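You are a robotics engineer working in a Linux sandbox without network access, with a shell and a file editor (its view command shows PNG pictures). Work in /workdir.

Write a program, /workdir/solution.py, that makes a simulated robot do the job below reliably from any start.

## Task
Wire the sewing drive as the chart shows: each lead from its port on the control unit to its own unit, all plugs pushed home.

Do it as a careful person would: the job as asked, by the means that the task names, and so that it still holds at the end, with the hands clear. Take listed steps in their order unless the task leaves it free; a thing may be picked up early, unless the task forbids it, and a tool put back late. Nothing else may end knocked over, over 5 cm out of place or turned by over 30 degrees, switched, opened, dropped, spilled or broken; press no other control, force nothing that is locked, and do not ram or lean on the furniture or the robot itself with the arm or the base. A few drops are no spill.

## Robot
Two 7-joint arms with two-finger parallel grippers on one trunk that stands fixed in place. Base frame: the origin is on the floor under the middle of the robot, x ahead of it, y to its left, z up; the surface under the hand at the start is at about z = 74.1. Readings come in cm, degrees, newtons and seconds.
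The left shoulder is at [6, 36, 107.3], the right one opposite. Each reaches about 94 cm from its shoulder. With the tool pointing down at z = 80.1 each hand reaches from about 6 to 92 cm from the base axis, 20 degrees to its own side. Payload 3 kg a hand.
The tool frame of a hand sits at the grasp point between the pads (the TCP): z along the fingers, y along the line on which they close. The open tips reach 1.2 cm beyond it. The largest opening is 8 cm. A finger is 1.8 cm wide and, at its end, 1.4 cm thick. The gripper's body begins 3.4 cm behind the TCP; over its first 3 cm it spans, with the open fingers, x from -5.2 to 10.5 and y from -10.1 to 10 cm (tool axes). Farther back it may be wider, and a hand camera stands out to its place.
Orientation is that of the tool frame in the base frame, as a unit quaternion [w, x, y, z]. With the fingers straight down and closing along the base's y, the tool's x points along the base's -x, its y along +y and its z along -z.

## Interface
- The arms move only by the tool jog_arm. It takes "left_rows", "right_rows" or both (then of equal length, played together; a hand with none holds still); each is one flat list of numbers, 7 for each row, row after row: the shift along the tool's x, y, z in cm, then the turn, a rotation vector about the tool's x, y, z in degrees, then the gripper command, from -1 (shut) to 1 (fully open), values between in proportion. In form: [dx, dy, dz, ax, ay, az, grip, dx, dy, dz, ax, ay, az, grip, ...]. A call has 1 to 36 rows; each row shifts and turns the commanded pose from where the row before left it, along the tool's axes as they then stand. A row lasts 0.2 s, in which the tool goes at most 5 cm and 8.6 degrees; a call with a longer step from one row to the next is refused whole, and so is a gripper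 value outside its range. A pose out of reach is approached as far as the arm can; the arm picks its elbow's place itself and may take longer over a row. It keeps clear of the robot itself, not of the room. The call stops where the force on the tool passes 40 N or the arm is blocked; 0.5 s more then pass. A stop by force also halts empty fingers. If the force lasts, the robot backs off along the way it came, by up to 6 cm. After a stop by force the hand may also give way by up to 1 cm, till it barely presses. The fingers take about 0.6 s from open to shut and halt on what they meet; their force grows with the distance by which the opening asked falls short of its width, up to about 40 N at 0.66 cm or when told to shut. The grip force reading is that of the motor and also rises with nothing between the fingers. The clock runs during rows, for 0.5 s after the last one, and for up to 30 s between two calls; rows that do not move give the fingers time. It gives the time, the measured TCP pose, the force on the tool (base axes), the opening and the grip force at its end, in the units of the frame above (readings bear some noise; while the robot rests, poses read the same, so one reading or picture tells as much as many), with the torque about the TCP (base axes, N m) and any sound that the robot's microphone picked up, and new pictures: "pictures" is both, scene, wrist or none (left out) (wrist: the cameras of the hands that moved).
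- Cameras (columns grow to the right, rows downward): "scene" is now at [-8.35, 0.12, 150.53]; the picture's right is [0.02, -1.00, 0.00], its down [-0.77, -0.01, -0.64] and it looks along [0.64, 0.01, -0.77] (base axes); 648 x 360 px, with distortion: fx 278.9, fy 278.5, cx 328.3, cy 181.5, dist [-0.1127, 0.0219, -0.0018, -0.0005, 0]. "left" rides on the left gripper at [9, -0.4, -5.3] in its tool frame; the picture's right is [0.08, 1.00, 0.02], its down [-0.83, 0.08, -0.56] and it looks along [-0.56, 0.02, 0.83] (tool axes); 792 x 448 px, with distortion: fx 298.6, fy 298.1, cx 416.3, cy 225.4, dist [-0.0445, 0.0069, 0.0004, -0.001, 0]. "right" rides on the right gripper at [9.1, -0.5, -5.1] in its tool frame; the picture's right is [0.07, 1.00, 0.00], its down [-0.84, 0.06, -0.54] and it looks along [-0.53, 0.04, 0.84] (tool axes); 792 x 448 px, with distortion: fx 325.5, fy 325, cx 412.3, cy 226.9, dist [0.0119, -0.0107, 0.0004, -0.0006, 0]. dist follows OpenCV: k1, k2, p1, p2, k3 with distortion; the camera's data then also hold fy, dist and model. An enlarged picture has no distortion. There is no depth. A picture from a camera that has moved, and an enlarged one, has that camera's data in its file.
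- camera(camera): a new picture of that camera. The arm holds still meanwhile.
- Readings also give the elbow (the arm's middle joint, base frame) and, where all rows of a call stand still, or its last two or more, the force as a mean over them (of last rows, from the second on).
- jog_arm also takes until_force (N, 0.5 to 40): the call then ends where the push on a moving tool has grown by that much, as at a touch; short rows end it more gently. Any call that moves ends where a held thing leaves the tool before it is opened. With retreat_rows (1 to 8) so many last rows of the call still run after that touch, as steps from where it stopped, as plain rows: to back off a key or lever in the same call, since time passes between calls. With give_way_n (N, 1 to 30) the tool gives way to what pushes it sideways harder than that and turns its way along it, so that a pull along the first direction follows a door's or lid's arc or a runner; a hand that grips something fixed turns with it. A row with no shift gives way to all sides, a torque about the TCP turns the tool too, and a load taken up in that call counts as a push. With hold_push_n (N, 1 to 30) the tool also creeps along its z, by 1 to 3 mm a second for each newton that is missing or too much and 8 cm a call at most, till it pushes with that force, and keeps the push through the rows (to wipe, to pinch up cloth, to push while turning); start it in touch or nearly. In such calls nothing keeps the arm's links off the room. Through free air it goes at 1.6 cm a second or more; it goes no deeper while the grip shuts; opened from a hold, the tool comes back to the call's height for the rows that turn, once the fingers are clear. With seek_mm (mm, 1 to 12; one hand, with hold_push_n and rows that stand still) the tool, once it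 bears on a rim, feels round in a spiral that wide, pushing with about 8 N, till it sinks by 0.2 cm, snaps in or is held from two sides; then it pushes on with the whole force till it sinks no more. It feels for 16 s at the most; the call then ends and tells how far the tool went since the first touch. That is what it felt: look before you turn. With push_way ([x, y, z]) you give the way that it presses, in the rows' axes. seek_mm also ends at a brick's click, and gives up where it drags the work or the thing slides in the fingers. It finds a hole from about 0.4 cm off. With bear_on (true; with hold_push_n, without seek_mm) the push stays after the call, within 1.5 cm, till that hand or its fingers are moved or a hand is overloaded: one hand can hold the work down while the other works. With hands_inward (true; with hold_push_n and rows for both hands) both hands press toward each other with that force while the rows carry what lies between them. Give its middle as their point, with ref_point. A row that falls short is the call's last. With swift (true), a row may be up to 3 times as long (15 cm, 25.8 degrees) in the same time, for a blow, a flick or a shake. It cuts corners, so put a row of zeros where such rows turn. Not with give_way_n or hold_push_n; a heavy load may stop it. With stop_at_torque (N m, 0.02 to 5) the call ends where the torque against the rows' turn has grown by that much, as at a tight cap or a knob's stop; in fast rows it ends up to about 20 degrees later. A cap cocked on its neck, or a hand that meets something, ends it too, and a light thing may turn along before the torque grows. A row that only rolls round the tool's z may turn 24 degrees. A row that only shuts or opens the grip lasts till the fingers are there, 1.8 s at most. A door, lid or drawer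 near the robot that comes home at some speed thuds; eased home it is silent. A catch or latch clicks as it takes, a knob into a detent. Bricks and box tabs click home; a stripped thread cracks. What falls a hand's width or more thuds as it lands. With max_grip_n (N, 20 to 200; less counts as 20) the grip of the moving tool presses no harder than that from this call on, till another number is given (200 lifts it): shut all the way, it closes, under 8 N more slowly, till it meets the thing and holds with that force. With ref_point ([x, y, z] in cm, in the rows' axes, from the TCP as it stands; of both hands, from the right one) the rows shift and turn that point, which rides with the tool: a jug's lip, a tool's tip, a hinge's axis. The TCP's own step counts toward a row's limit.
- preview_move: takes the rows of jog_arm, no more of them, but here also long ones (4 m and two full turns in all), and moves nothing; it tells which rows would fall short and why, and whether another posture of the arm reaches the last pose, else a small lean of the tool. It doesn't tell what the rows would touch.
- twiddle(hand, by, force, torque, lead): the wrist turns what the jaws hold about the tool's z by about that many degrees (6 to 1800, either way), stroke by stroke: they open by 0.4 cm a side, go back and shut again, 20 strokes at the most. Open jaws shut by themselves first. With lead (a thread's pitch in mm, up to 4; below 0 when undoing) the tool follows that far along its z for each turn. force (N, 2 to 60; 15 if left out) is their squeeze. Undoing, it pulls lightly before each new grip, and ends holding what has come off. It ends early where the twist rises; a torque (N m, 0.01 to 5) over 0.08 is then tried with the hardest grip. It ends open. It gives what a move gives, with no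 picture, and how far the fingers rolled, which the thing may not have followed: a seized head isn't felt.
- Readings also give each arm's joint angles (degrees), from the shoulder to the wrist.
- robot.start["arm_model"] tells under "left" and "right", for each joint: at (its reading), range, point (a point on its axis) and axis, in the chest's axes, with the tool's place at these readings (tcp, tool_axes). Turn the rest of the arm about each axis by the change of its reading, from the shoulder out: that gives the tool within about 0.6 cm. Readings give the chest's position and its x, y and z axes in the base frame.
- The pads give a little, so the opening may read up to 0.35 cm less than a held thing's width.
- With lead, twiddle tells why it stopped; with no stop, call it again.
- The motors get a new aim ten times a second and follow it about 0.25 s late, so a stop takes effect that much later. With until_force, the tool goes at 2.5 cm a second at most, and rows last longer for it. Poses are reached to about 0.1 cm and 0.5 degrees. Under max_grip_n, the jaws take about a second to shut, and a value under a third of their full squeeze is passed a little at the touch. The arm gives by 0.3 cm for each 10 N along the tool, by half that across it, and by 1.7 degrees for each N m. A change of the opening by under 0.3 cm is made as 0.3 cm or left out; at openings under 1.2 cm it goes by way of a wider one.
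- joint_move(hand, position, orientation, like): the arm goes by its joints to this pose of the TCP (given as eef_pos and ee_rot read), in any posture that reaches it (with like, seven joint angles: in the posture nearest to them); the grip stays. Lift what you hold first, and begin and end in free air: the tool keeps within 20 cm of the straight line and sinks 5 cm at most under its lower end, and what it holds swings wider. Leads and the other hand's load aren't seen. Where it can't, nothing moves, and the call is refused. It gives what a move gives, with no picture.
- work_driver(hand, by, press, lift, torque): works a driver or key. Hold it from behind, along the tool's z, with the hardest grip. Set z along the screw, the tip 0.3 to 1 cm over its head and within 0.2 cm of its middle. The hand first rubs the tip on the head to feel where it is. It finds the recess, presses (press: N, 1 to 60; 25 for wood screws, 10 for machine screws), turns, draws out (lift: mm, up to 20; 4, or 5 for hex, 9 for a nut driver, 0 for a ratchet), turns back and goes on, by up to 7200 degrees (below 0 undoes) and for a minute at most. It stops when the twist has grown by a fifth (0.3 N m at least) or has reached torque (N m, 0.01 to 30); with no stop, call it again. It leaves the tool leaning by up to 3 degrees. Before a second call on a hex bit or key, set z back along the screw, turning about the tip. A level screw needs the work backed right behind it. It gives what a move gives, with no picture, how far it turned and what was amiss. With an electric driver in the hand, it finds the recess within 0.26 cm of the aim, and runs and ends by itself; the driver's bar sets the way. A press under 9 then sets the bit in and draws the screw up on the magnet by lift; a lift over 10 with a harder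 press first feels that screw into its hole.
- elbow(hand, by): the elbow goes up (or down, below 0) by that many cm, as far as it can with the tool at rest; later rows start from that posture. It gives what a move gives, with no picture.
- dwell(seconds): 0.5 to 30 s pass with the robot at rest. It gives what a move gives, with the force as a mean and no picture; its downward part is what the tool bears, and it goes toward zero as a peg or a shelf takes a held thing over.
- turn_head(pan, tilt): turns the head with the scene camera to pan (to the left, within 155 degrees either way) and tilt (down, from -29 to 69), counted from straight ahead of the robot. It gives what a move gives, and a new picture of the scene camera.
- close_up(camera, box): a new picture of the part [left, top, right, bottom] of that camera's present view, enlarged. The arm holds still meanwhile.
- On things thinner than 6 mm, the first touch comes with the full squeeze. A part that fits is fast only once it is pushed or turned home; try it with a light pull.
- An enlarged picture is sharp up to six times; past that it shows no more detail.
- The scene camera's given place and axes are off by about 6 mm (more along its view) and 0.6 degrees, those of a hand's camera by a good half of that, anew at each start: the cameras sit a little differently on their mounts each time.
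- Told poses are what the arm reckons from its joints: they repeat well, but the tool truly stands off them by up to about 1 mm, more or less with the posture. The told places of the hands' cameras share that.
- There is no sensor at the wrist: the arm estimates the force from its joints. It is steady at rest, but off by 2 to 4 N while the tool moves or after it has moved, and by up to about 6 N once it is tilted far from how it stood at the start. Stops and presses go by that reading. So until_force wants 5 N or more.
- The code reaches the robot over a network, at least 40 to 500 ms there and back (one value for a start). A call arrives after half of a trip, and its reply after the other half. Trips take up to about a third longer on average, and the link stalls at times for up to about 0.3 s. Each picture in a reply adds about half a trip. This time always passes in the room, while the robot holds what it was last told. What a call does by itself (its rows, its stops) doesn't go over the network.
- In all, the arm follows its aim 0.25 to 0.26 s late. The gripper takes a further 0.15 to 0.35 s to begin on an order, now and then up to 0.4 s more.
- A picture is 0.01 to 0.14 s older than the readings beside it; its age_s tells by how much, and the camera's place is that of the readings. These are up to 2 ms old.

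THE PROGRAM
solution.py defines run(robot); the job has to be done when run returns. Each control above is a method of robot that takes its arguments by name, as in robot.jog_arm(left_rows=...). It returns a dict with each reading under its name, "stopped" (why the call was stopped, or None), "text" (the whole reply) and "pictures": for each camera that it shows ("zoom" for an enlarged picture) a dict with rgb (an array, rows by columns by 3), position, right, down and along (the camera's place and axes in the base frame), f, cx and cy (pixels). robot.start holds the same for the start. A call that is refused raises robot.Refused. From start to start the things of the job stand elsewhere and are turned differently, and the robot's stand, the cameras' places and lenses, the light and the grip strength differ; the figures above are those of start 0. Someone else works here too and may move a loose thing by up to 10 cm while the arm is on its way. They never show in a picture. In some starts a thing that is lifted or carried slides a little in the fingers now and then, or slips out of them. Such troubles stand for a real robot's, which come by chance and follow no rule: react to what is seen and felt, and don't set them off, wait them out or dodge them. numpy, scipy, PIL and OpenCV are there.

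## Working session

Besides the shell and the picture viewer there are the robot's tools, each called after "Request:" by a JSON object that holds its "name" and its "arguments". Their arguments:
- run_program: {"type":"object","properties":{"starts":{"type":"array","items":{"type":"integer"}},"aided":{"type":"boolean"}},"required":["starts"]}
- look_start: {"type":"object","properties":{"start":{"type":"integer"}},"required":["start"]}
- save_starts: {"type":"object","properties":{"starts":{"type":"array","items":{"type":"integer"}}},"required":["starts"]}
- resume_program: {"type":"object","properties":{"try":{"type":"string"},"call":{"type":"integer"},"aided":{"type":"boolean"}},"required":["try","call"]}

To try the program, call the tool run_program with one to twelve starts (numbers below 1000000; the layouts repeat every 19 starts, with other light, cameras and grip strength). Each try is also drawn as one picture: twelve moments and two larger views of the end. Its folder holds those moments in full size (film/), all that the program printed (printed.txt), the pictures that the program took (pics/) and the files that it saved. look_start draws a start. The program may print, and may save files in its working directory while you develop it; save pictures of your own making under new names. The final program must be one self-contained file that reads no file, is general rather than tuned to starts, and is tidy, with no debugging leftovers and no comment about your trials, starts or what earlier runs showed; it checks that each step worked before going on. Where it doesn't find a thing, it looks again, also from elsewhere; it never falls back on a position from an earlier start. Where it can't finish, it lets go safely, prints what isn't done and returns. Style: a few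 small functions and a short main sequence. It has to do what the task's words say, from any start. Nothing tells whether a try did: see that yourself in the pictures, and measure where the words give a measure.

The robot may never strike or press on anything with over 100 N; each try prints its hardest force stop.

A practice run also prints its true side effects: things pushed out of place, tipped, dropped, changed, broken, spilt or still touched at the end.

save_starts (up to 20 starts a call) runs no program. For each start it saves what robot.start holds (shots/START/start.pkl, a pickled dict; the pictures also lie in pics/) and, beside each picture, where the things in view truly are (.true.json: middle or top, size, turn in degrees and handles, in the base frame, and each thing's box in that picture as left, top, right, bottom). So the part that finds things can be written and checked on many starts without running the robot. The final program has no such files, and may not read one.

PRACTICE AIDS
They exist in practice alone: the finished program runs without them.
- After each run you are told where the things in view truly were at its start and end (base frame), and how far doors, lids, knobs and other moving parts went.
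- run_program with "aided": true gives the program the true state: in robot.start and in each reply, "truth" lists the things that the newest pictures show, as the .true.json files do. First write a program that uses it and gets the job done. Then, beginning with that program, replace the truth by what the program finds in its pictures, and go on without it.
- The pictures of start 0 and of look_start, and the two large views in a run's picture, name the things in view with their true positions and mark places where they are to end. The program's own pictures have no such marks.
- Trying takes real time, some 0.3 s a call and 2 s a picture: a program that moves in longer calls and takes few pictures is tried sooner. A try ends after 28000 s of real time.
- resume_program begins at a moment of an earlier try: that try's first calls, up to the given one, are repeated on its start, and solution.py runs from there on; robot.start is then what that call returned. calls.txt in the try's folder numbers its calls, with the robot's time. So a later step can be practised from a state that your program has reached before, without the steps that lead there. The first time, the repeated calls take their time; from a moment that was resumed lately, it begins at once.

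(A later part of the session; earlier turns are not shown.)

```bash
cd /workdir && wc -l src/*.py && cat src/a_core.py src/b_robot.py
```

```text
  163 src/a_core.py
  176 src/b_robot.py
   34 src/c_bench.py
   81 src/d_socket.py
   89 src/dev.py
  137 src/e_lead.py
   30 src/f_chart.py
  128 src/g_pick.py
  150 src/h_hang.py
  113 src/i_plug.py
  124 src/j_main.py
 1225 total
"""Wires the sewing drive as its chart shows."""
import contextlib
import copy
import itertools

import cv2
import numpy as np
from scipy.optimize import least_squares
from scipy.spatial.transform import Rotation

inverse, norm = np.linalg.inv, np.linalg.norm
RANDOM = np.random.default_rng(0)


class Setback(Exception):
    """A step did not work."""


def attempt(step, *arguments):
    """Runs a step and tells whether it worked."""
    try:
        step(*arguments)
    except Setback as setback:
        print(f'Setback: {setback}.')
        debug_setback(setback)
        return False
    return True


# Geometry. Poses are 4 x 4 matrices, in cm.

def at(x=0.0, y=0.0, z=0.0):
    pose = np.eye(4)
    pose[:3, 3] = x, y, z
    return pose


def nudges(steps):
    """Poses from rows of a shift and a rotation vector in degrees."""
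    poses = np.tile(np.eye(4), (len(steps), 1, 1))
    poses[:, :3, 3] = steps[:, :3]
    poses[:, :3, :3] = Rotation.from_rotvec(steps[:, 3:], degrees=True).as_matrix()
    return poses


def turn(x=0.0, y=0.0, z=0.0):
    return nudges(np.array([[0, 0, 0, x, y, z]], float))[0]


def apply(pose, points):
    return np.asarray(points) @ np.swapaxes(pose[..., :3, :3], -1, -2) + pose[..., None, :3, 3]


def apart(pose, other):
    return norm((pose - other)[:3, 3])


def heading(vector):
    return np.degrees(np.arctan2(vector[1], vector[0]))


def angles(pose):
    """Its turns about z, then x, then y."""
    return Rotation.from_matrix(pose[:3, :3]).as_euler('ZXY', degrees=True)


def grid(*axes):
    return np.array(list(itertools.product(*axes)), float)


def prism(section, bottom, top, spacing=0.3, taper=1.0):
    """Points on the edges of a prism along z: each with its edge's direction and the normals of the two faces there."""
    up, edges = np.array([0, 0, 1.0]), []
    corners = np.c_[section, np.zeros(len(section))]
    for a, b, c in zip(corners, np.roll(corners, -1, 0), np.roll(corners, -2, 0)):
        face, following = np.cross(b - a, up), np.cross(c - b, up)
        low, high = np.array([a, b]) + bottom * up, taper * np.array([a, b]) + top * up
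        edges += [(low[1], high[1], face, following), (*high, up, face), (*low, face, -up)]
    return outline(edges, spacing)


def outline(edges, spacing):
    """Sample points on edges (from, to, normal of the face on the left, normal of the face on the right)."""
    return np.array([(a + (b - a) * (i + 0.5) / count, (b - a) / count, left, right)
                     for a, b, left, right in np.array(edges, float)
                     for count in [int(np.ceil(norm(b - a) / spacing))] for i in range(count)], np.float32)


def ring(radius, corners):
    arcs = (np.arange(corners) + 0.5) * 2 * np.pi / corners
    return radius * np.c_[np.cos(arcs), np.sin(arcs)]


def oblong(x, y):
    return np.array([(x, y), (-x, y), (-x, -y), (x, -y)]) / 2


DOWN = turn(y=180)


# Vision.

class View:
    """A picture with its camera, undistorted and white-balanced."""

    def __init__(self, picture, shift=0.0, gain=1.0):
        lens = np.array([[picture['f'], 0, picture['cx'] - 0.5],
                         [0, picture.get('fy', picture['f']), picture['cy'] - 0.5], [0, 0, 1]])
        rgb = cv2.undistort(np.asarray(picture['rgb']), lens, np.array(picture.get('dist', np.zeros(5)), float))
        self.rgb = cv2.GaussianBlur(np.float32(rgb * gain), (0, 0), 0.7) + 1
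        self.eye = np.float32(picture['position'] + shift)
        self.matrix = np.float32(lens @ [picture['right'], picture['down'], picture['along']])

    def pixels(self, points):
        seen = (np.float32(points) - self.eye) @ self.matrix.T
        return seen[..., :2] / np.maximum(seen[..., 2:], 0.1)

    def colours(self, points):
        """The colours at a table of points; not a number outside the picture."""
        return cv2.remap(self.rgb, self.pixels(points), None, cv2.INTER_LINEAR, borderValue=[np.nan] * 3)

    def across(self, shape, poses, gap):
        """For each pose of a shape: the colours just inside and outside its silhouette, and each sample's share of it."""
        axes = np.float32(np.swapaxes(poses[:, :3, :3], 1, 2))
        points, along, left, right = (shape[:, i] @ axes for i in range(4))
        points += poses[:, None, :3, 3]
        rays = points - self.eye
        facing = np.float32((left * rays).sum(-1) < 0) - ((right * rays).sum(-1) < 0)
        outward = np.cross(rays, along) * facing[..., None]
        length = norm(outward, axis=-1) + 1e-6
        outward *= (gap * np.resize(np.float32([0.5, 1, 2]), len(shape)) / length)[..., None]
        return self.colours(points - outward), self.colours(points + outward), length / length.sum(1, keepdims=True)


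def darker_inside(views, shape, poses, gap):
    """How much darker the pictures are just inside a shape's outline than outside it."""
    total = 1
    for view in views:
        inside, outside, share = view.across(shape, poses, gap)
        contrast = np.tanh(2 * np.log(outside.sum(-1) / inside.sum(-1)))
        total = total * np.nansum(share * contrast, 1).clip(0.01)
    return total ** (1 / len(views))


def search(score, seeds, spread, gaps, rounds=12):
    """The best pose near the seeds, and its score: random trials round the best so far, ever finer."""
    pool = np.reshape(seeds, (-1, 4, 4))
    for gap, size in zip(np.geomspace(*gaps, rounds), np.geomspace(1, 0.04, rounds)):
        if len(pool) > 12:
            pool = pool[np.argsort(-score(pool, gap))[:12]]
        steps = RANDOM.normal(size=(240, 6)) * spread * size * (RANDOM.random((240, 6)) < 0.7)
        pool = np.concatenate([pool, RANDOM.choice(pool, 240) @ nudges(steps)])
    scores = score(pool, gaps[1])
    return pool[scores.argmax()], scores.max()


def pad_borders():
    """Where the dark pads meet the light fingers of the wide open hand, in the tool frame."""
    edges = []
    for side in (1, -1):
        for ends in ([(0.87, 4.95, 0.85), (0.87, 4.95, -0.5)], [(0.8, 4.83, -0.55), (-0.7, 4.83, -0.55)]):
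            edges.append((*(np.array(ends) * [1, side, 1])[::-side], (1, 0, 0), (0, 0, 0)))
    return outline(edges, 0.08)


# The robot.

class Rig:
    """The robot, its newest readings and its two hands."""

    def __init__(self, robot):
        self.robot, self.readings = robot, robot.start
        self.hands = Hand(self, 'left', 1), Hand(self, 'right', -1)

    def other(self, hand):
        return self.hands[hand is self.hands[0]]

    def call(self, control, **arguments):
        try:
            return getattr(self.robot, control)(**arguments)
        except self.robot.Refused as refusal:
            raise Setback(refusal) from refusal

    def jog(self, rows, **options):
        """Plays rows for one hand or both, till something stops them."""
        for first in range(0, len(next(iter(rows.values()))), 36):
            part = {f'{hand.name}_rows': np.ravel(own[first:first + 36]).tolist() for hand, own in rows.items()}
            self.readings = self.call('jog_arm', **part, **options)
            if self.readings['stopped'] or 'short' in self.readings['text']:
                break

    def move(self, *waypoints, **options):
        """Moves that have to arrive."""
        self.head_for(*waypoints, **options)
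        for hand, goal in waypoints[-1].items():
            hand.check_arrival(goal)

    def head_for(self, *waypoints, step=4.0, **options):
        """Straight moves through waypoints, each a dict that gives the same hands a pose."""
        poses = {hand: hand.pose for hand in waypoints[0]}
        rows = {hand: [] for hand in poses}
        for goals in waypoints:
            changes = {hand: inverse(poses[hand]) @ goals[hand] for hand in poses}
            turns = {hand: hand.turn_between(poses[hand], goals[hand]) for hand in poses}
            count = 1 + int(max(max(norm(changes[hand][:3, 3]) / step, norm(turns[hand]) / 8) for hand in poses))
            for hand, i in itertools.product(poses, range(count)):
                shift = (turn(*-turns[hand] * i / count) @ changes[hand])[:3, 3] / count
                rows[hand].append([*shift, *turns[hand] / count, hand.opening / 4 - 1])
            poses = goals
        self.jog(rows, **options)

    def close_up(self, camera, pixels):
        """An enlarged picture of that part of a camera's view which holds these pixels."""
        size = np.array(self.robot.start['pictures'][camera]['rgb'].shape[1::-1])
        half = size * np.clip((np.ptp(pixels, axis=0) / size).max(), 1 / 6, 1) / 2
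        middle = np.clip((pixels.min(0) + pixels.max(0)) / 2, half, size - half)
        box = np.rint([*middle - half, *middle + half]).astype(int).tolist()
        return self.call('close_up', camera=camera, box=box)['pictures']['zoom']


class Hand:
    """One arm with its gripper and camera."""

    def __init__(self, rig, name, side):
        self.rig, self.name, self.side = rig, name, side
        self.shoulder = np.array([6, 36 * side])
        self.opening, self.plug, self.ready, self.since = 8.0, np.eye(4), False, 0.0
        self.first_view, self.first_pose = View(rig.robot.start['pictures'][name]), self.pose
        self.camera_error, self.gain = np.zeros(3), 1.0

    def reading(self, name):
        return self.rig.readings[f'{self.name}_{name}']

    @property
    def pose(self):
        pose = at(*self.reading('eef_pos'))
        pose[:3, :3] = Rotation.from_quat(np.roll(self.reading('ee_rot'), -1)).as_matrix()
        return pose

    def reach(self, pose):
        """How far a pose is from the shoulder, seen from above."""
        return norm(pose[:2, 3] - self.shoulder)

    def wrist(self, pose):
        """How far the wrist is wound in a pose, from the middle of its range."""
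        return (self.side * heading(pose[:, 0]) + 45) % 360 - 180

    def turn_between(self, start, goal):
        """The rotation vector from one pose to another, the way round that the wrist can go."""
        vector = Rotation.from_matrix((inverse(start) @ goal)[:3, :3]).as_rotvec(degrees=True)
        winding = self.side * (self.wrist(goal) - self.wrist(start))
        return vector * (1 - 360 / norm(vector)) if abs(winding - start[2, :3] @ vector) > 200 else vector

    def move(self, *poses, **options):
        self.rig.move(*({self: pose} for pose in poses), **options)

    @property
    def holds(self):
        return self.opening == 0 and self.reading('grip_width') > 0.1

    @property
    def cord_ahead(self):
        """Whether the held plug's cord leaves the fingers on the side away from the camera."""
        return self.plug[0, 2] < 0

    def feel(self, pose, force, step=0.4):
        """Goes slowly toward a pose till it meets this force, and tells how far short it stopped."""
        self.rig.head_for({self: pose}, step=step, until_force=force)
        return apart(self.pose, pose)

    def posture(self, pose):
        """Joint angles that reach a pose with the arm little twisted, and how far they are from the joints' ends."""
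        model = self.rig.robot.start['arm_model'][self.name]
        pivots, ranges = np.add(model['point'], self.rig.robot.start['chest position']), np.array(model['range'])

        def faults(joints):
            tool = np.eye(4)
            for pivot, axis, change in zip(pivots, np.array(model['axis']), joints - model['at']):
                tool = tool @ at(*pivot) @ turn(*axis * change) @ at(*-pivot)
            miss = (tool @ self.first_pose - pose) * (30, 30, 30, 1)
            return np.r_[miss.ravel(), joints[[2, 4]] / 150, (2 * (joints - ranges.mean(1)) / np.ptp(ranges, axis=1)) ** 12]
        inward = -self.side * heading(pose[:2, 3] - self.shoulder)
        best = least_squares(faults, [inward, 20, 0, 110, 0, 20, self.wrist(pose) + inward - 45], ftol=1e-3).x
        return best, np.min([best - ranges[:, 0], ranges[:, 1] - best])

    def glide(self, goal):
        """Goes straight to a pose: where it can, in short joint moves, which bring the arm into an easy posture."""
        start, joints = self.pose, np.array(self.reading('joint angles'))
        posture, room = self.posture(goal)
        change = posture - joints
        if room < 2 or self.holds and np.abs(change[[2, 4]]).max() > 130:
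            return self.move(goal, step=2.5)
        for part in np.linspace(0, 1, 2 + int(np.abs(change).max() / 35))[1:]:
            pose = at(*part * (goal - start)[:3, 3]) @ start @ turn(*part * self.turn_between(start, goal))
            orientation = np.roll(Rotation.from_matrix(pose[:3, :3]).as_quat(), 1)
            try:
                self.rig.readings = self.rig.call('joint_move', hand=self.name, position=pose[:3, 3].tolist(),
                                                  orientation=orientation.tolist(), like=(joints + part * change).tolist())
            except Setback:
                return self.move(goal, step=2.5)
            self.check_arrival(pose)

    def check_arrival(self, goal):
        miss = inverse(goal) @ self.pose
        if self.rig.readings['stopped'] or norm(miss[:3, 3]) > 1.5 or np.trace(miss) < 3.99:
            raise Setback(self.rig.readings['stopped'] or f'the {self.name} hand did not get there')

    def travel(self, *poses, **options):
        """Moves through free air; where its joints are wound up, it goes on in another posture."""
        try:
            self.move(*poses, **options)
        except Setback:
            if self.rig.readings['stopped']:
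                raise
            self.glide(poses[-1])

    def set_opening(self, opening):
        self.opening, self.ready, self.since = opening, False, self.rig.readings['time']
        self.rig.jog({self: [[0.0] * 6 + [opening / 4 - 1]]})

    def look(self, place, size):
        """A view of a box of this size round a pose."""
        corners = apply(place, grid([-0.5, 0.5], [-0.5, 0.5], [-0.5, 0.5]) * size)
        in_tool = apply(inverse(self.pose), corners) - self.camera_error
        picture = self.rig.close_up(self.name, self.first_view.pixels(apply(self.first_pose, in_tool)))
        return View(picture, self.pose[:3, :3] @ self.camera_error, self.gain)

    def calibrate(self):
        """Corrects the camera's told place and its colour cast by the look of the hand's own fingers."""
        self.camera_error, self.gain = np.zeros(3), 1.0
        view, borders, span = self.look(self.pose, (3, 14, 3)), pad_borders(), np.linspace(-1.4, 1.4, 15)
        seeds = self.pose @ nudges(grid(span, span, span, [0], [0], [0]))
        seen, score = search(lambda poses, gap: darker_inside([view], borders, poses, gap),
                             seeds, (0.15, 0.15, 0.15, 0, 0, 0), (0.15, 0.02))
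        if score < 0.45:
            raise Setback(f'the {self.name} camera does not show its fingers')
        self.camera_error = (inverse(seen) @ self.pose)[:3, 3]
        grey = np.nanmedian(view.colours(apply(seen, grid([0.87], [-5.2, 5.2], [-0.2, 0.2, 0.6]))[None])[0], 0)
        self.gain = grey.mean() / grey
```

```bash
cd /workdir && cat src/e_lead.py src/h_hang.py
```

```text
# The leads. A plug's frame lies in the middle of its body, z toward the cord and y along its width.

# For each colour: its hue, how far that may stray, and the saturation from which on it counts.
COLOURS = {'red': (2, 15, 0.35), 'yellow': (46, 15, 0.4), 'green': (125, 35, 0.13), 'blue': (222, 20, 0.25), 'white': None}
# How its red, green and blue differ from the table's.
CONTRASTS = {'red': (1, -1.3, 0.3), 'yellow': (0.6, 1, -1), 'green': (-1.3, 1.3, 0), 'blue': (-0.6, -0.4, 1), 'white': (0.2, 0.9, 0.1)}


def hsv(rgb):
    return cv2.split(cv2.cvtColor(np.nan_to_num(rgb), cv2.COLOR_RGB2HSV))


def likeness(rgb, colour):
    """From 0 to 1, how well a table of colours matches a lead's colour."""
    hue, saturation, value = hsv(rgb)
    if COLOURS[colour] is None:
        return (3.2 - 10 * saturation).clip(0, 1) * (value / 60 - 0.8).clip(0, 1)
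    own_hue, stray, palest = COLOURS[colour]
    return (1.7 - np.abs((hue - own_hue + 180) % 360 - 180) / stray).clip(0, 1) * (5 * (saturation - palest)).clip(0, 1)


def difference(rgb, other):
    """From 0 to 1, how much colours differ; their tint counts more than their brightness."""
    ratios = np.log((rgb + 15.0) / (other + 15.0))
    return np.tanh(norm(7 * ratios - 5 * ratios.mean(-1, keepdims=True), axis=-1))


def gaps_in(trace):
    """Where a traced cord is broken, and goes straight on after the break."""
    bridged = np.zeros_like(trace)
    for way, reach in itertools.product(ring(1, 40)[:20], (5, 8, 12)):
        both_sides = np.zeros((41, 41), np.uint8)
        both_sides[tuple(np.int32(20.5 + np.outer(way, np.outer([-1, 1], [reach, reach + 3, reach + 6]))))] = 1
        bridged |= cv2.erode(trace, both_sides, borderValue=0)
    return bridged > trace


class Lead:
    """A lead, its place in the chart, and the look of its plugs."""

    def __init__(self, colour, slot, scale):
        self.colour, self.slot, self.is_round = colour, slot, slot in (0, 4)
        self.size = scale * np.array((1.3, 1.3, 2.7) if self.is_round else (1.35, 1.75, 2.7))
        rounded = np.repeat(oblong(1.05, 1.45), 2, 0) + ring(0.16, 8)
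        body, nose, length = (ring(0.672, 16), ring(0.25, 8), 0.82) if self.is_round else (rounded, oblong(0.85, 1.15), 1.25)
        sleeve = np.vstack([prism(ring(0.39, 8), 1.34, 2.34, 0.4, taper=0.65), prism(ring(0.17, 4), 2.34, 3.5)])
        metal = prism(nose, -1.34 - length, -1.34, 0.4)
        painted = np.vstack([prism(body, -1.34, 1.34, 0.4), sleeve[sleeve[:, 1, 2] > 0]])
        self.shape = np.vstack([painted, metal[metal[:, 0, 2] < -1.35]]) * np.float32(scale)
        self.painted = np.arange(len(self.shape)) < len(painted)
        self.core = scale * grid([0], [-0.3, 0.3], [-0.9, -0.3, 0.3, 0.9])
        self.nose, self.seat = scale * length, at(z=1.35 * scale)
        self.lying, self.missed, self.traces, self.plugged = [], [], [], {}
        self.tries, self.port_covered = 0, False

    def misses(self, plug):
        """How often it could not be picked up at this place."""
        return sum(apart(plug, missed) < 1 for missed in self.missed)

    def match(self, views, poses, gap):
        """How well the pictures show a plug at each of these poses."""
        total = 1
        for view in views:
            inside, outside, share = view.across(self.shape * (1 if self.is_round else 0.96), poses, gap)
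            paint = likeness(inside, self.colour) * (1 - 0.5 * likeness(outside, self.colour))
            filled = likeness(view.colours(apply(poses, self.core)), self.colour).mean(1)
            total = total * (filled * np.nansum(share * difference(inside, outside) * np.where(self.painted, paint, 0.7), 1)).clip(0.02)
        return total ** (1 / len(views))

    def find(self, views, seeds, spread, gaps=(0.3, 0.05), rounds=20, likely=lambda poses: 1):
        """The pose of a plug near the seeds, and how well it shows. Unlikely poses have to show better."""
        return search(lambda poses, gap: self.match(views, poses, gap) * likely(poses), seeds, spread, gaps, rounds)

    def find_lying(self, views, seeds, drive, *fineness):
        """The same for a plug that most likely lies on the table."""
        def likely(poses):
            hovering = poses[:, 2, 3] - drive.frame[2, 3] - norm(poses[:, 2, :2] * self.size[:2], axis=1) / 2
            return 1 - 0.2 * np.tanh(1.5 * np.abs(hovering))
        return self.find(views, seeds, (0.25, 0.3, 0.4, 8, 8, 12), *fineness, likely=likely)

    def find_hanging(self, views, seeds, spread):
        """The same for a plug in the air. The room behind is grey, while even a white plug takes on the table's tint."""
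        def likely(poses):
            tints = [hsv(view.colours(apply(poses, self.core)))[1].mean(1) for view in views]
            return (10 * np.mean(tints, 0)).clip(0.45, 1)
        return self.find(views, seeds, spread, (0.35, 0.08), likely=likely)

    def trace(self, rgb, table):
        """Which pixels of a picture show this lead, given the bare table's colours."""
        unblurred = (table + (1.7 if COLOURS[self.colour] else 1.15) * (rgb - table)).clip(0)
        stands_out = np.log((rgb + 10) / (table + 10)) @ CONTRASTS[self.colour] > 0.25
        on_table = hsv(table)[1] > 0.15
        trace = cv2.medianBlur(np.uint8(on_table & stands_out & (likeness(unblurred, self.colour) > 0.5)), 3)
        _, pieces, extents, _ = cv2.connectedComponentsWithStats(trace)
        return trace * (extents[:, 2:4].max(1) > 30)[pieces]

    def lies_under(self, other):
        hidden, hiding = (sum((gaps_in(below) * above).sum() for below, above in zip(lower.traces, upper.traces))
                          for lower, upper in ((self, other), (other, self)))
        return hidden > hiding + 4

    def blobs(self, views, drive):
        """The places on the table that look most like a plug-sized patch of the lead's colour."""
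        places = apply(drive.frame, grid(np.linspace(-26, 16, 120), np.linspace(-63, 63, 360), [0.8])).reshape(120, 360, 3)
        strength = 1
        for view in views:
            rgb = np.nan_to_num(view.colours(places))
            around = cv2.medianBlur(np.uint8(rgb.clip(0, 255)), 19)
            on_table = cv2.blur(hsv(rgb)[1], (13, 13)) > 0.15
            strength = strength * on_table * likeness(rgb, self.colour) * difference(rgb, around)
        strength = cv2.GaussianBlur(cv2.erode(strength, np.ones((3, 3))), (0, 0), 1)
        peaks = (strength == cv2.dilate(strength, np.ones((5, 5)))) & (strength > 0.005)
        peaks[peaks] = clearance(places[peaks][:, None], drive.obstacles()) > -0.3
        return places[peaks][np.argsort(-strength[peaks])[:16]]

    def lying_plugs(self, views, drive, rolls, finest):
        """What may be plugs on the table, each as its pose and how well it shows."""
        ways = nudges(grid([-0.6, 0, 0.6], [-0.6, 0, 0.6], [0], [0], [0], range(0, 360, 20))) @ turn(y=90)
        seeds = np.reshape([at(*blob) @ ways for blob in self.blobs(views, drive)], (-1, 4, 4))
        scores, plugs = self.match(views, seeds, 0.3) if len(seeds) else np.zeros(1), []
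        for _ in range(4):
            if scores.max() > 0.15:
                seed = seeds[scores.argmax()]
                plugs += [self.find_lying(views, seed @ turn(x=flip) @ turn(z=roll), drive, (0.3, finest), 10 + 2 * len(rolls))
                          for flip in (0, 180) for roll in rolls[:1 if self.is_round else 2]]
                scores[norm(seeds[:, :3, 3] - seed[:3, 3], axis=1) < 1.1] = 0
        return plugs

    def keep_best(self, plugs):
        """Takes the two best of these finds that do not overlap for its plugs."""
        self.lying = []
        for pose, score in sorted(plugs, key=lambda plug: 0.1 * self.misses(plug[0]) - plug[1]):
            gaps = [norm((inverse(other) @ pose)[:3, 3] / (1.1, 1.1, 3.2)) for other, _ in self.lying]
            if score > 0.27 and len(gaps) < 2 and min(gaps, default=1) >= 1:
                self.lying.append((pose, score))


# Getting a plug upright: one hand lets the lead hang, and the other takes the lower plug as it will plug it in.

GRIP = at(-0.2, 0, 0.6) @ turn(y=-28) @ DOWN
HANGING_HEIGHT = 9


def hang(holder, drive, spot, yaw):
    """Lets the lead hang still over a spot: two touches on the table stop its swing."""
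    cord = (DOWN @ holder.plug)[:3, 2:]
    fall = cord[:, 1] + [*(6.5 * cord[:2, 0] / norm(cord[:2, 0])), 5.5 * cord[2, 0] - 39.3]

    def with_plug_at(height):
        return spot @ at(z=height) @ turn(z=yaw) @ at(*-fall) @ DOWN
    top, y = with_plug_at(15), max(drive.local(holder.pose)[1], drive.middle, key=lambda y: y * holder.side)
    holder.glide(at(*(drive.frame @ at(-10, y) - top)[:2, 3]) @ top)
    holder.glide(top)
    holder.move(with_plug_at(-1), step=2.5)
    holder.move(with_plug_at(4.5), with_plug_at(0.5), with_plug_at(HANGING_HEIGHT), step=0.35)
    if not holder.holds:
        raise Setback('the lead slipped out')


def find_hanging_plug(taker, lead, expected, stance):
    """The pose of a plug that hangs near the expected one."""
    views, span = [], np.arange(-5, 5.1, 0.9)
    for aside, go in ((6, taker.glide), (-6, taker.move)):
        go(expected @ at(-7, aside * taker.side, 14) @ stance)
        views.append(taker.look(expected, (8, 10, 12)))
    seeds = expected @ nudges(grid(span, span, span, [0], [0], [0, 90]))
    plug, score = lead.find_hanging(views, seeds, (0.5, 0.5, 0.5, 14, 14, 25))
    note('far', round(score, 2), (inverse(expected) @ plug)[:3, 3].round(1), angles(inverse(expected) @ plug).round(), versus(plug, lead))
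    if score > 0.2:
        taker.move(at(*(plug - expected)[:3, 3]) @ expected @ at(-5, 0, 6) @ stance)
        views.append(taker.look(plug, (5, 5, 9)))
        fits = [lead.find_hanging(views, plug @ turn(z=spin), (0.3, 0.3, 0.3, 10, 10, 15)) for spin in (0, 45, 90, 135)]
        plug, score = max(fits, key=lambda fit: fit[1])
        note('near', np.round([f[1] for f in fits], 2), angles(inverse(expected) @ plug).round(), versus(plug, lead)); joints(*taker.rig.hands)
    if score < 0.28:
        raise Setback(f'the hanging {lead.colour} plug is not to be seen')
    return plug


def hangs_still(taker, lead, plug):
    """Whether pictures taken one after the other show the plug at the same place."""
    shapes = [likeness(taker.look(plug, (3, 3, 4)).rgb, lead.colour) > 0.5 for _ in range(3)]
    changed = cv2.erode(np.uint8(np.any(shapes, 0) & ~np.all(shapes, 0)), np.ones((15, 15)))
    note('swing', changed.sum(), np.all(shapes, 0).sum(), versus(plug, lead))
    return changed.sum() < 1500


def measure_held_plug(hand, lead, sure=0.37):
    """Notes how the plug sits between the fingers. Where the picture leaves doubt, it sits as it did."""
    before, span = hand.pose @ hand.plug, np.arange(-1.2, 1.3, 0.3)
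    view = hand.look(before, (3, 3, 7))

    def likely(poses):
        return 1 - 0.2 * np.tanh(norm((poses - before)[:, :3, 3], axis=1))

    def sharpness(poses, gap):
        inside, outside, share = view.across(lead.shape, poses, gap)
        return likely(poses) * np.nansum(share * np.tanh(norm(inside - outside, axis=-1) / 40), 1)
    seeds = before @ nudges(grid(span, [0], span, [0], [0], [0]))
    rough, _ = lead.find([view], seeds, (0.3, 0.1, 0.2, 3, 0, 0), (0.2, 0.05), 12, likely)
    plug, score = max((search(sharpness, seed, (0.15, 0.05, 0.1, 1.5, 0, 0), (0.06, 0.02), 16) for seed in (before, rough)),
                      key=lambda fit: fit[1])
    if score > sure or apart(plug, before) < 0.25:
        hand.plug = inverse(hand.pose) @ plug
    note('held', round(score, 2), hand.reading('grip_width'), (GRIP @ hand.plug)[:3, 3].round(2), angles(GRIP @ hand.plug).round(), versus(hand.pose @ hand.plug, lead))
    hand.ready = score > 0.15 and norm((GRIP @ hand.plug)[:3, 3]) < 1.1


def hanging_spot(drive, taker):
    """A bare spot of the table at the right distance from the taker's shoulder, facing away from it."""
    places = apply(drive.frame, grid([-12, -10.5, -9], -taker.side * np.arange(16, 53), [0]))[:, :2]
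    room = norm(places[:, None] - drive.cords[::7, :2], axis=-1).min(1, initial=4)
    place = places[np.argmin(np.abs(norm(places - taker.shoulder, axis=1) - 80) - room + RANDOM.random(len(places)))]
    return at(*place, drive.frame[2, 3]) @ turn(z=heading(place - taker.shoulder) - 8 * taker.side)


def attitude(lead, taker, plug):
    """How a hanging plug is spun, and how far its cord leans away from the taker and toward the robot."""
    x, y, z = plug[:3, 2]
    return np.array([0 if lead.is_round else (angles(plug)[0] + 90) % 180 - 90, heading([z, x]), -taker.side * heading([z, y])])


def present_plug(drive, lead, holder, taker):
    """Hangs the lead so that its lower plug is still and faces the taker. Gives the plug and the way to come at it."""
    yaws, yaw = holder.side * np.arange(-240, 41, 5), -180 * holder.side * holder.cord_ahead
    for patience in (1, 1.5, 2, np.inf):
        spot = hanging_spot(drive, taker)
        hang(holder, drive, spot, yaw)
        taker.move(drive.rest(taker))
        plug = find_hanging_plug(taker, lead, spot @ at(z=HANGING_HEIGHT), turn(x=19 * taker.side) @ turn(y=-7) @ GRIP)
        seen, still = inverse(spot) @ plug, hangs_still(taker, lead, plug)
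        attitudes = np.array([attitude(lead, taker, turn(z=other - yaw) @ seen) for other in yaws])
        awkward = (((attitudes + (0, 8, 3)) / (28, 24, 24)) ** 2).sum(1) + np.abs(yaws - yaw) / 500
        if awkward[yaws == yaw][0] + 3 * (not still) < awkward.min() + patience:
            return plug, at(*(plug - spot)[:3, 3]) @ spot @ turn(z=np.clip(attitude(lead, taker, seen)[0], -12, 12))
        if still:
            yaw = yaws[np.argmin(awkward + 0.2 * (lead.tries - 1) * RANDOM.random(len(yaws)))]
        taker.move(at(z=10) @ taker.pose)
        taker.glide(drive.rest(taker))


def take_hanging_plug(rig, drive, lead, holder):
    """The free hand takes the lower plug. It leans sideways, so that the cord passes beside it."""
    taker = rig.other(holder)
    taker.opening = 8
    taker.move(at(z=26 - drive.local(taker.pose)[2]) @ taker.pose)
    taker.glide(drive.clear_of(taker, holder.pose))
    plug, facing = present_plug(drive, lead, holder, taker)
    _, pitch, tilt = attitude(lead, taker, inverse(facing) @ plug)
    nearest = min(taker.reach(drive.socket(lead.slot, end)) for end in ('unit', 'port'))
    roll, lean = min(19 + 0.6 * max(tilt, 0), tilt + 32), np.clip(0.85 * (nearest - 49), 0, 8) - pitch
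    stance = turn(x=roll * taker.side) @ turn(y=-np.clip(lean, 3, 19)) @ GRIP
    taker.glide(facing @ at(-3.5, -1.6 * taker.side) @ stance)
    taker.move(facing @ at(0, -1.6 * taker.side) @ stance, facing @ stance, step=0.7)
    debug_look(taker, plug); note('before', versus(plug, lead), round(pitch), round(tilt), round(lean)); joints(taker)
    taker.set_opening(0)
    if not -0.3 < taker.reading('grip_width') - lead.size[1] < 0.15:
        taker.set_opening(8)
        raise Setback(f'the fingers missed the hanging {lead.colour} plug')
    x, _, z = (GRIP @ inverse(facing @ stance) @ plug)[:3, 2]
    taker.plug = inverse(GRIP) @ turn(y=heading([z, x]) + 1.5)
    rig.head_for({holder: drive.facing(holder, *drive.local(facing @ at(23, 3 * taker.side, 26)))}, step=3)
    rig.move({holder: drive.facing(holder, -13, drive.middle + 13 * holder.side, 20, 10),
              taker: drive.facing(taker, -13, drive.middle + 13 * taker.side, 13, 15)}, step=3)
    debug_scene(rig); joints(*rig.hands)
    measure_held_plug(taker, lead)


def set_down(rig, drive, lead, hand):
    """Lays the plug in this hand on the table: near the other end if that is fast, else with the lead drawn out."""
    other, x, (_, y, z) = rig.other(hand), -14, drive.local(hand.pose)
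    if other.holds:
        y = drive.middle + 13 * hand.side
        rig.move({hand: drive.facing(hand, x, y, 16), other: drive.facing(other, -13, y + 26 * other.side, 14, 20)})
    else:
        other.travel(drive.clear_of(other, hand.pose, 48))
        if z > 30:
            hand.travel(drive.facing(hand, -10, drive.middle - 6 * hand.side, 46))
        x, y = (x, 0.6 * y) if lead.plugged else (-9, hand.side * (25 + max(hand.side * drive.middle, 0)))
        hand.travel(drive.facing(hand, x + 2, y, 16), step=2)
    hand.move(drive.facing(hand, x, y, 7), step=2)
    hand.feel(drive.facing(hand, x, y, 2.6), 8)
    debug_scene(rig); joints(*rig.hands)
    hand.set_opening(5)
    hand.move(at(z=12) @ hand.pose, step=2)
```

```bash
cd /workdir && cat src/c_bench.py src/d_socket.py src/f_chart.py src/g_pick.py
```

```text
# The drive. Its frame lies on the table under the control unit's middle port, x away from the robot.

# Blocks as x, y, depth, width, height: control unit, needle sensor, motor, foot lifter, pedal unit, key panel, lamp.
BLOCKS = [(-0.8, 0, 7, 20, 4.9), (9.3, 0, 4.8, 9, 5.9), (17, 0, 10, 11, 9.5), (8.3, 28.5, 7.6, 4.6, 4.5),
          (8.3, 17.5, 7.6, 6.4, 4), (8.3, -18.5, 8, 8.8, 3), (8.3, -30, 8, 4.8, 3.5)]
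# What stands out from them: the lifter's cylinder, the pedal's lever, the lamp's neck, the motor's handwheel.
FITTINGS = [(12, 28.5, 6, 3.2, 7.6), (14, 17.5, 9, 2.2, 5), (12, -30, 4, 3, 19), (17, -7, 7, 3, 9)]
UNIT_SOCKETS = (6.4, 28.5, 4.5), (6.4, 17.5, 3.95), (9.6, 0, 5.95), (6.4, -18.5, 3.0), (6.4, -30, 3.5)
PITCH = 3.8
TABLE_HEIGHT = 74.1


def find_drive(view):
    """The drive's rough frame: where its grey blocks fit best on the warm-coloured table."""
    ahead, aside = np.arange(-45, 55, 0.5), np.arange(-70, 70, 0.5)
    table = grid(ahead, aside, [0]).reshape(len(ahead), len(aside), 3)
    pattern = np.ones((84, 168), np.float32)
    for x, y, depth, width, height in BLOCKS:
        corners = grid([x - depth / 2, x + depth / 2], [y - width / 2, y + width / 2], [0, height])
        as_seen = corners[:, :2] + (corners[:, :2] + [70, 0]) * corners[:, 2:] / 72
        cv2.fillConvexPoly(pattern, cv2.convexHull(np.int32(np.rint(2 * as_seen[:, ::-1] + [84, 28]))), 0)
    fits = []
    for yaw in range(-24, 25, 2):
        frame = at(62, 0, TABLE_HEIGHT) @ turn(z=yaw)
        red, _, blue = np.moveaxis(view.colours(apply(frame, table)), -1, 0)
        warmth = np.nan_to_num((red - blue) / (red + blue + 20)).clip(0.03, 0.15)
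        _, score, _, (column, row) = cv2.minMaxLoc(cv2.matchTemplate(warmth, pattern, cv2.TM_CCOEFF_NORMED))
        fits.append((score, frame @ at(*table[row + 28, column + 84])))
    score, frame = max(fits, key=lambda fit: fit[0])
    if score < 0.4:
        raise Setback('the drive is not in view')
    return frame


def mouth(is_round, scale, aside=0.0):
    """The outline of a socket's mouth."""
    return prism(scale * ((ring(0.31, 16) if is_round else oblong(0.9, 1.25)) + (0, aside)), -0.001, 0, 0.12)


def hollows(view, place):
    """The view with only that left dark which a lighter rim the size of a socket encloses."""
    extent = np.ptp(view.pixels(apply(place, [(0.5, 0, 0), (-0.5, 0, 0), (0, 0.9, 0), (0, -0.9, 0)])), axis=0)
    view = copy.copy(view)
    view.rgb = view.rgb / cv2.morphologyEx(view.rgb, cv2.MORPH_CLOSE, np.ones(np.int32(extent[::-1].clip(3, 400)) | 1))
    return view


def find_socket(views, shape, guess, reach, sure, twist=0):
    """The pose of a socket within reach of a guess."""
    views = [hollows(view, guess) for view in views]
    seeds = guess @ nudges(grid(*(np.linspace(-r, r, min(int(8 * r) | 1, 19)) for r in reach), [0], [0], [0]))
    socket, score = search(lambda poses, gap: darker_inside(views, shape, poses, gap),
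                           seeds, (0.15, 0.15, 0.15, 0, 0, twist), (0.15, 0.025))
    note(f'socket {score:.2f}', (inverse(guess) @ socket)[:3, 3].round(2), round(heading((inverse(guess) @ socket)[:, 0]), 1))
    if score < sure:
        raise Setback('a socket is not to be seen')
    return socket


class Drive:
    """Where the drive stands and how large its parts are, measured on the control unit's row of ports."""

    def __init__(self, hand, rough):
        views = []
        for aside in (7, -5):
            hand.move(rough @ at(-2, aside * hand.side, 20) @ DOWN)
            views.append(hand.look(rough @ at(z=5), (9, 23, 2)))
        middle_three = np.vstack([mouth(False, 1.03, aside)[::3] for aside in (-PITCH, 0, PITCH)])
        middle = find_socket(views, middle_three, rough @ at(z=5), (4, 3.5, 2), 0.15, 3)
        left, right = (find_socket(views, mouth(True, 1.03), middle @ at(y=aside), (0.6, 1.2, 0.6), 0.15)[:3, 3]
                       for aside in (7.8, -7.8))
        self.scale = norm(left - right) / (4 * PITCH)
        self.frame = at(*(left + right) / 2) @ turn(z=heading(left - right) - 90) @ at(z=-4.95 * self.scale)
        self.middle = -(self.frame @ at(-12))[1, 3] / self.frame[1, 1]
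        self.table = apply(self.frame, grid(range(-240, 100), range(-520, 520), [3]) / 10).reshape(340, 1040, 3)
        self.cords, self.leads = np.zeros((0, 3)), []

    def socket(self, slot, end):
        x, y, height = UNIT_SOCKETS[slot] if end == 'unit' else (0, (2 - slot) * PITCH * self.scale, 4.95)
        return self.frame @ at(x, y, height * self.scale)

    def local(self, pose):
        return (inverse(self.frame) @ pose)[:3, 3]

    def over(self, x, y, z, yaw=0, lean=0):
        """A tool pose over the table."""
        return self.frame @ at(x, y, z) @ turn(z=yaw) @ turn(y=-lean) @ DOWN

    def facing(self, hand, x, y, z, lean=0):
        """A pose in which a hand's cord points toward the other hand, and the tool leans away from it."""
        if hand.cord_ahead:
            return self.over(x, y, z, -70 * hand.side, lean)
        return self.over(x, y, z, 55 * hand.side - heading(self.frame[:, 0]), -lean)

    def rest(self, hand):
        return self.over(-12, self.middle + 36 * hand.side, 26)

    def clear_of(self, hand, pose, least=36):
        """A pose on a hand's own side that leaves the other hand room to be at this pose."""
        return self.over(-12, self.middle + max(hand.side * pose[1, 3] + 42, least) * hand.side, 26)

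    def obstacles(self):
        """Its parts and the plugs that stand in them, as boxes: pose and size."""
        parts = [(self.frame @ at(x, y), self.scale * np.array([depth, width, 2 * height]))
                 for x, y, depth, width, height in BLOCKS + FITTINGS]
        return parts + [(seat, (2, 2, 8)) for lead in self.leads for seat in lead.plugged.values()]

    def shows_cord_on_port(self, views, slot):
        """Whether all the views of a port show the cord of a wired lead over it."""
        span = np.linspace(-1.2, 1.2, 13)
        patches = [view.colours(apply(self.socket(slot, 'port'), grid(span, span, [0.4]))[None]) for view in views]
        return any(min((likeness(patch, lead.colour).sum() for patch in patches if np.isfinite(patch).all()), default=0) > 12
                   for lead in self.leads if lead.plugged and COLOURS[lead.colour])


def upright_bars(rgb, colour):
    """The three places where a picture looks most like a narrow upright bar of a colour: column, row and strength."""
    narrow = 255 * rgb / cv2.morphologyEx(rgb, cv2.MORPH_CLOSE, np.ones((1, 15)))
    upright = cv2.GaussianBlur(cv2.blur(likeness(narrow, colour), (5, 45)), (0, 0), 1.5)
    rows, columns = np.nonzero((upright == cv2.dilate(upright, np.ones((31, 15)))) & (upright > 0.15))
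    return sorted(zip(columns, rows, upright[rows, columns]), key=lambda bar: -bar[2])[:3]


def read_chart(rig, drive):
    """The leads' colours from the left port to the right one, as the chart's five evenly spaced bars show them."""
    board = apply(drive.frame @ at(30, 26, 13) @ turn(y=-75), grid(range(56, -56, -1), range(150, -150, -1), [0]) / 4)
    view = View(rig.close_up('scene', View(rig.robot.start['pictures']['scene']).pixels(board)))
    rgb, coloured = np.nan_to_num(view.colours(board.reshape(112, 300, 3)), nan=1), [*filter(COLOURS.get, COLOURS)]

    def on_chart(bar):
        paper, band = (cv2.getRectSubPix(rgb, (9, 9), (bar[0], bar[1] + down)) for down in (0, 40))
        return np.median(paper) / np.median(band)
    for bars in map(np.array, itertools.product(*(upright_bars(rgb, colour) for colour in coloured))):
        order = np.argsort(bars[:, 0])
        steps = np.diff(bars[order], axis=0)
        pitch = np.median(steps, axis=0)
        gaps = np.rint(steps[:, :1] / max(pitch[0], 1))
        if 22 < pitch[0] < 42 and gaps.min() > 0 and gaps.sum() < 5 and (np.abs(steps - gaps * pitch)[:, :2] < (4, 12)).all():
            last = on_chart(bars[order[3]] + pitch) > on_chart(bars[order[0]] - pitch)
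            colours = [coloured[i] for i in order]
            colours.insert(1 + gaps.argmax() if gaps.max() > 1 else 4 * last, 'white')
            return colours
    raise Setback('the chart cannot be read')


# Picking a lead up.

# From where the hands look over the table: x, and two distances from the middle.
LOOKOUTS = (-15, 28, 18), (-13, 32, 15), (-4, 26, 16), (-14, 44, 33)
PLAY = 1.2


def gripper_points(opening):
    """Points on those parts of a hand that can meet something below it, in the tool frame."""
    fingers = [(x, side * (opening / 2 + y), z) for x in (-0.8, 0, 0.8) for side in (-1, 1)
               for y, z in ((0, 1.2), (0.7, 1.2), (1.4, 1.2), (1.6, -0.6), (2.5, -2.4))]
    across = np.linspace(-10, 10, 15)
    return np.vstack([fingers, grid([-1.4, 1.4], across, [-3.4]), grid([-2.2, 2.2], across, [-4.3]),
                      grid([-5.2, -3.5], [-1.5, 1.5], [-4.5]), grid([9.3], [-1.5, 1.5], [-4.8]),
                      grid([7.3, 11.2], [-1.5, 1.5], [-6.5]), grid([-4.4, 4.4], [-4, 0, 4], [-10])])


def clearance(points, boxes):
    """For each set of points, the least distance to any of the boxes; below 0 inside one."""
    return np.min([(np.abs(apply(inverse(pose), points)) - np.divide(size, 2)).max(-1).min(-1) for pose, size in boxes], 0)


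def plan_grip(hand, drive, lead, plug, others):
    """The best way to grip a lying plug from above, by its body or else by its sleeve: cost, tool pose and opening."""
    leans = grid([0], [0], [-0.15, 0, 0.15, 0.3], [-12, -8, -4, 0, 4, 8, 12], [-30, -15, 0, 15, 30], [-24, -12, 0, 12, 24])
    grips, size = [], lead.size
    other_end = np.reshape([apply(pose, grid([0], [0], range(9))) for pose, _ in lead.lying if pose is not plug], (-1, 3))
    for along, width, handicap in ((0, size[1], 0), (-0.7, size[1], 0.1), (0.6, size[1], 0.15), (1.1 * size[2], 0.55, 0.5)):
        spot, opening = apply(plug, [(0, 0, along)])[0], width + PLAY
        handicap += RANDOM.random() * min(lead.misses(plug) / 2, 1.5)
        for flip in (0, 180):
            level = at(*spot) @ turn(z=heading(plug[:, 2]) + flip)
            wrist = hand.wrist(turn(z=-heading(spot[:2] - hand.shoulder)) @ level @ DOWN)
            caught, looped = ((np.abs(apply(inverse(level), cords)) < (1.1, opening / 2 + 0.5, 3)).all(1).sum()
                              for cords in (drive.cords, other_end))
            poses = level @ nudges(leans) @ at(z=0.85) @ DOWN
            points = apply(poses, gripper_points(opening))
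            bite = 1.23 - apply(inverse(poses) @ level, [(0, width / 2, 0), (0, -width / 2, 0)])[..., 2].max(1)
            shortfalls = [0.6 - clearance(points, drive.obstacles()), 0.3 - clearance(points, [(plug, size), *others]),
                          0.3 - (points[..., 2].min(1) - plug[2, 3] + size[0] / 2), 0.35 - bite]
            costs = handicap + [6, 30, 20, 20] @ np.clip(shortfalls, 0, None) ** 2 + np.abs(leans[:, 3:]) @ [0.008, 0.004, 0.008]
            costs += (wrist / 135) ** 6 + min(caught / 30, 0.8) + min(looped, 1.5)
            grips.append((costs.min(), poses[costs.argmin()], opening))
    return min(grips, key=lambda grip: grip[0])


def survey(rig, drive, leads, misses):
    """Looks over the table with both hands and notes where these leads lie. After a miss it looks from elsewhere."""
    views = {hand: [] for hand in rig.hands}
    ahead, *asides = LOOKOUTS[misses % len(LOOKOUTS)]
    for aside in asides:
        rig.move({hand: drive.over(ahead, aside * hand.side, 26) for hand in rig.hands})
        for hand in rig.hands:
            views[hand].append(hand.look(drive.frame @ at(-5, aside * hand.side), (50, 80, 0)))
    every_view = sum(views.values(), [])
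    flat = [np.nan_to_num(view.colours(drive.table)) for view in every_view]
    bare = [np.float32(cv2.medianBlur(np.uint8(rgb.clip(0, 255)), 61)) for rgb in flat]
    for lead in leads:
        lead.keep_best([plug for hand in rig.hands for plug in lead.lying_plugs(views[hand], drive, [0], 0.12)])
        lead.traces, lead.port_covered = [*map(lead.trace, flat, bare)], drive.shows_cord_on_port(every_view, lead.slot)
        note('survey', lead.colour, [(p[:3, 3].round(1).tolist(), round(float(s), 2)) for p, s in lead.lying], lead.port_covered)


def choose_plug(hands, drive, lead, leads):
    """The hand, the lying plug, the tool pose and the opening for the easiest grip on a lead."""
    clearest, choices = max([0.55] + [score for _, score in lead.lying]), []
    for plug, score in lead.lying:
        strains = {hand: ((hand.reach(plug) - 56) / 23) ** 8 for hand in hands}
        hand = min(hands, key=lambda hand: strains[hand] + hand.reach(plug) / 50)
        others = [(pose @ at(z=-0.4), other.size + (0, 0, 1.6)) for other in leads for pose, _ in other.lying if pose is not plug]
        cost, grip, opening = plan_grip(hand, drive, lead, plug, others)
        note('choice', plug[:3, 3].round(2), round(float(score), 2), 'cost', round(cost, 2), round(opening, 1), (inverse(plug) @ grip)[2, 3].round(1), versus(plug, lead))
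        if cost < 8:
            cost += strains[hand] + lead.misses(plug) + 8 * max(0.85 * clearest - score, 0)
            choices.append((cost, hand, plug, grip, opening))
    if not choices:
        raise Setback(f'no {lead.colour} plug is seen within reach of the fingers')
    return min(choices, key=lambda choice: choice[0])[1:]


def look_closer(hand, drive, lead, leads, plug, grip):
    """Measures the plugs near this one again from close by."""
    above, views = at(*plug[:3, 3]) @ turn(z=heading(-grip[:, 0])), []
    hand.move(above @ at(z=24) @ DOWN)
    for x, y, z in ((-4, 3, 16), (0, -2, 11)):
        while clearance(apply(above @ at(x, y, z) @ DOWN, gripper_points(hand.opening)), drive.obstacles()) < 2:
            z += 1
        hand.move(above @ at(x, y, z) @ DOWN)
        views.append(hand.look(plug, (2, 13, 13)))
    for other in leads:
        other.lying = [other.find_lying(views, pose, drive) if apart(pose, plug) < 5 else (pose, 0) for pose, _ in other.lying]
    lead.keep_best(lead.lying + lead.lying_plugs(views, drive, [0, 90], 0.05))


def aim_at_plug(rig, drive, lead, leads):
    """Chooses a plug from afar and then from close by. Its place counts as missed till the lead is lifted."""
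    covered = np.zeros(drive.table.shape[:2]) + sum(sum(other.traces) for other in leads if other is not lead)
    drive.cords, plug = drive.table[covered > 1], lead.lying[0][0] if lead.lying else drive.frame
    try:
        hand, plug, grip, _ = choose_plug(rig.hands, drive, lead, leads)
        rig.other(hand).move(drive.clear_of(rig.other(hand), plug))
        look_closer(hand, drive, lead, leads, plug, grip)
        _, plug, grip, hand.opening = choose_plug([hand], drive, lead, leads)
        return hand, plug, grip
    finally:
        lead.missed.append(plug)


def pick_up(rig, drive, lead, leads):
    """Takes a lead from the table by one end."""
    hand, plug, grip = aim_at_plug(rig, drive, lead, leads)
    width = hand.opening - PLAY
    hand.move(at(z=7) @ grip @ at(z=-2.5), grip @ at(z=-2.5), step=2)
    short = hand.feel(grip, 10)
    note('down', round(short, 2), hand.opening, grip[:3, 2].round(2)); debug_look(hand, plug)
    if short > 0.6:
        hand.set_opening(hand.opening + 2)
        raise Setback('the fingers met something on their way down')
    hand.set_opening(0)
    hand.plug = inverse(hand.pose) @ plug
    note('picked', hand.reading('grip_width'))
    if not hand.holds or not -0.7 < hand.reading('grip_width') - width < 0.12:
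        hand.set_opening(width + PLAY)
        raise Setback(f'the grip on the {lead.colour} plug failed')
    hand.move(at(z=24) @ hand.pose, step=1, until_force=15)
    lead.missed.clear()
```

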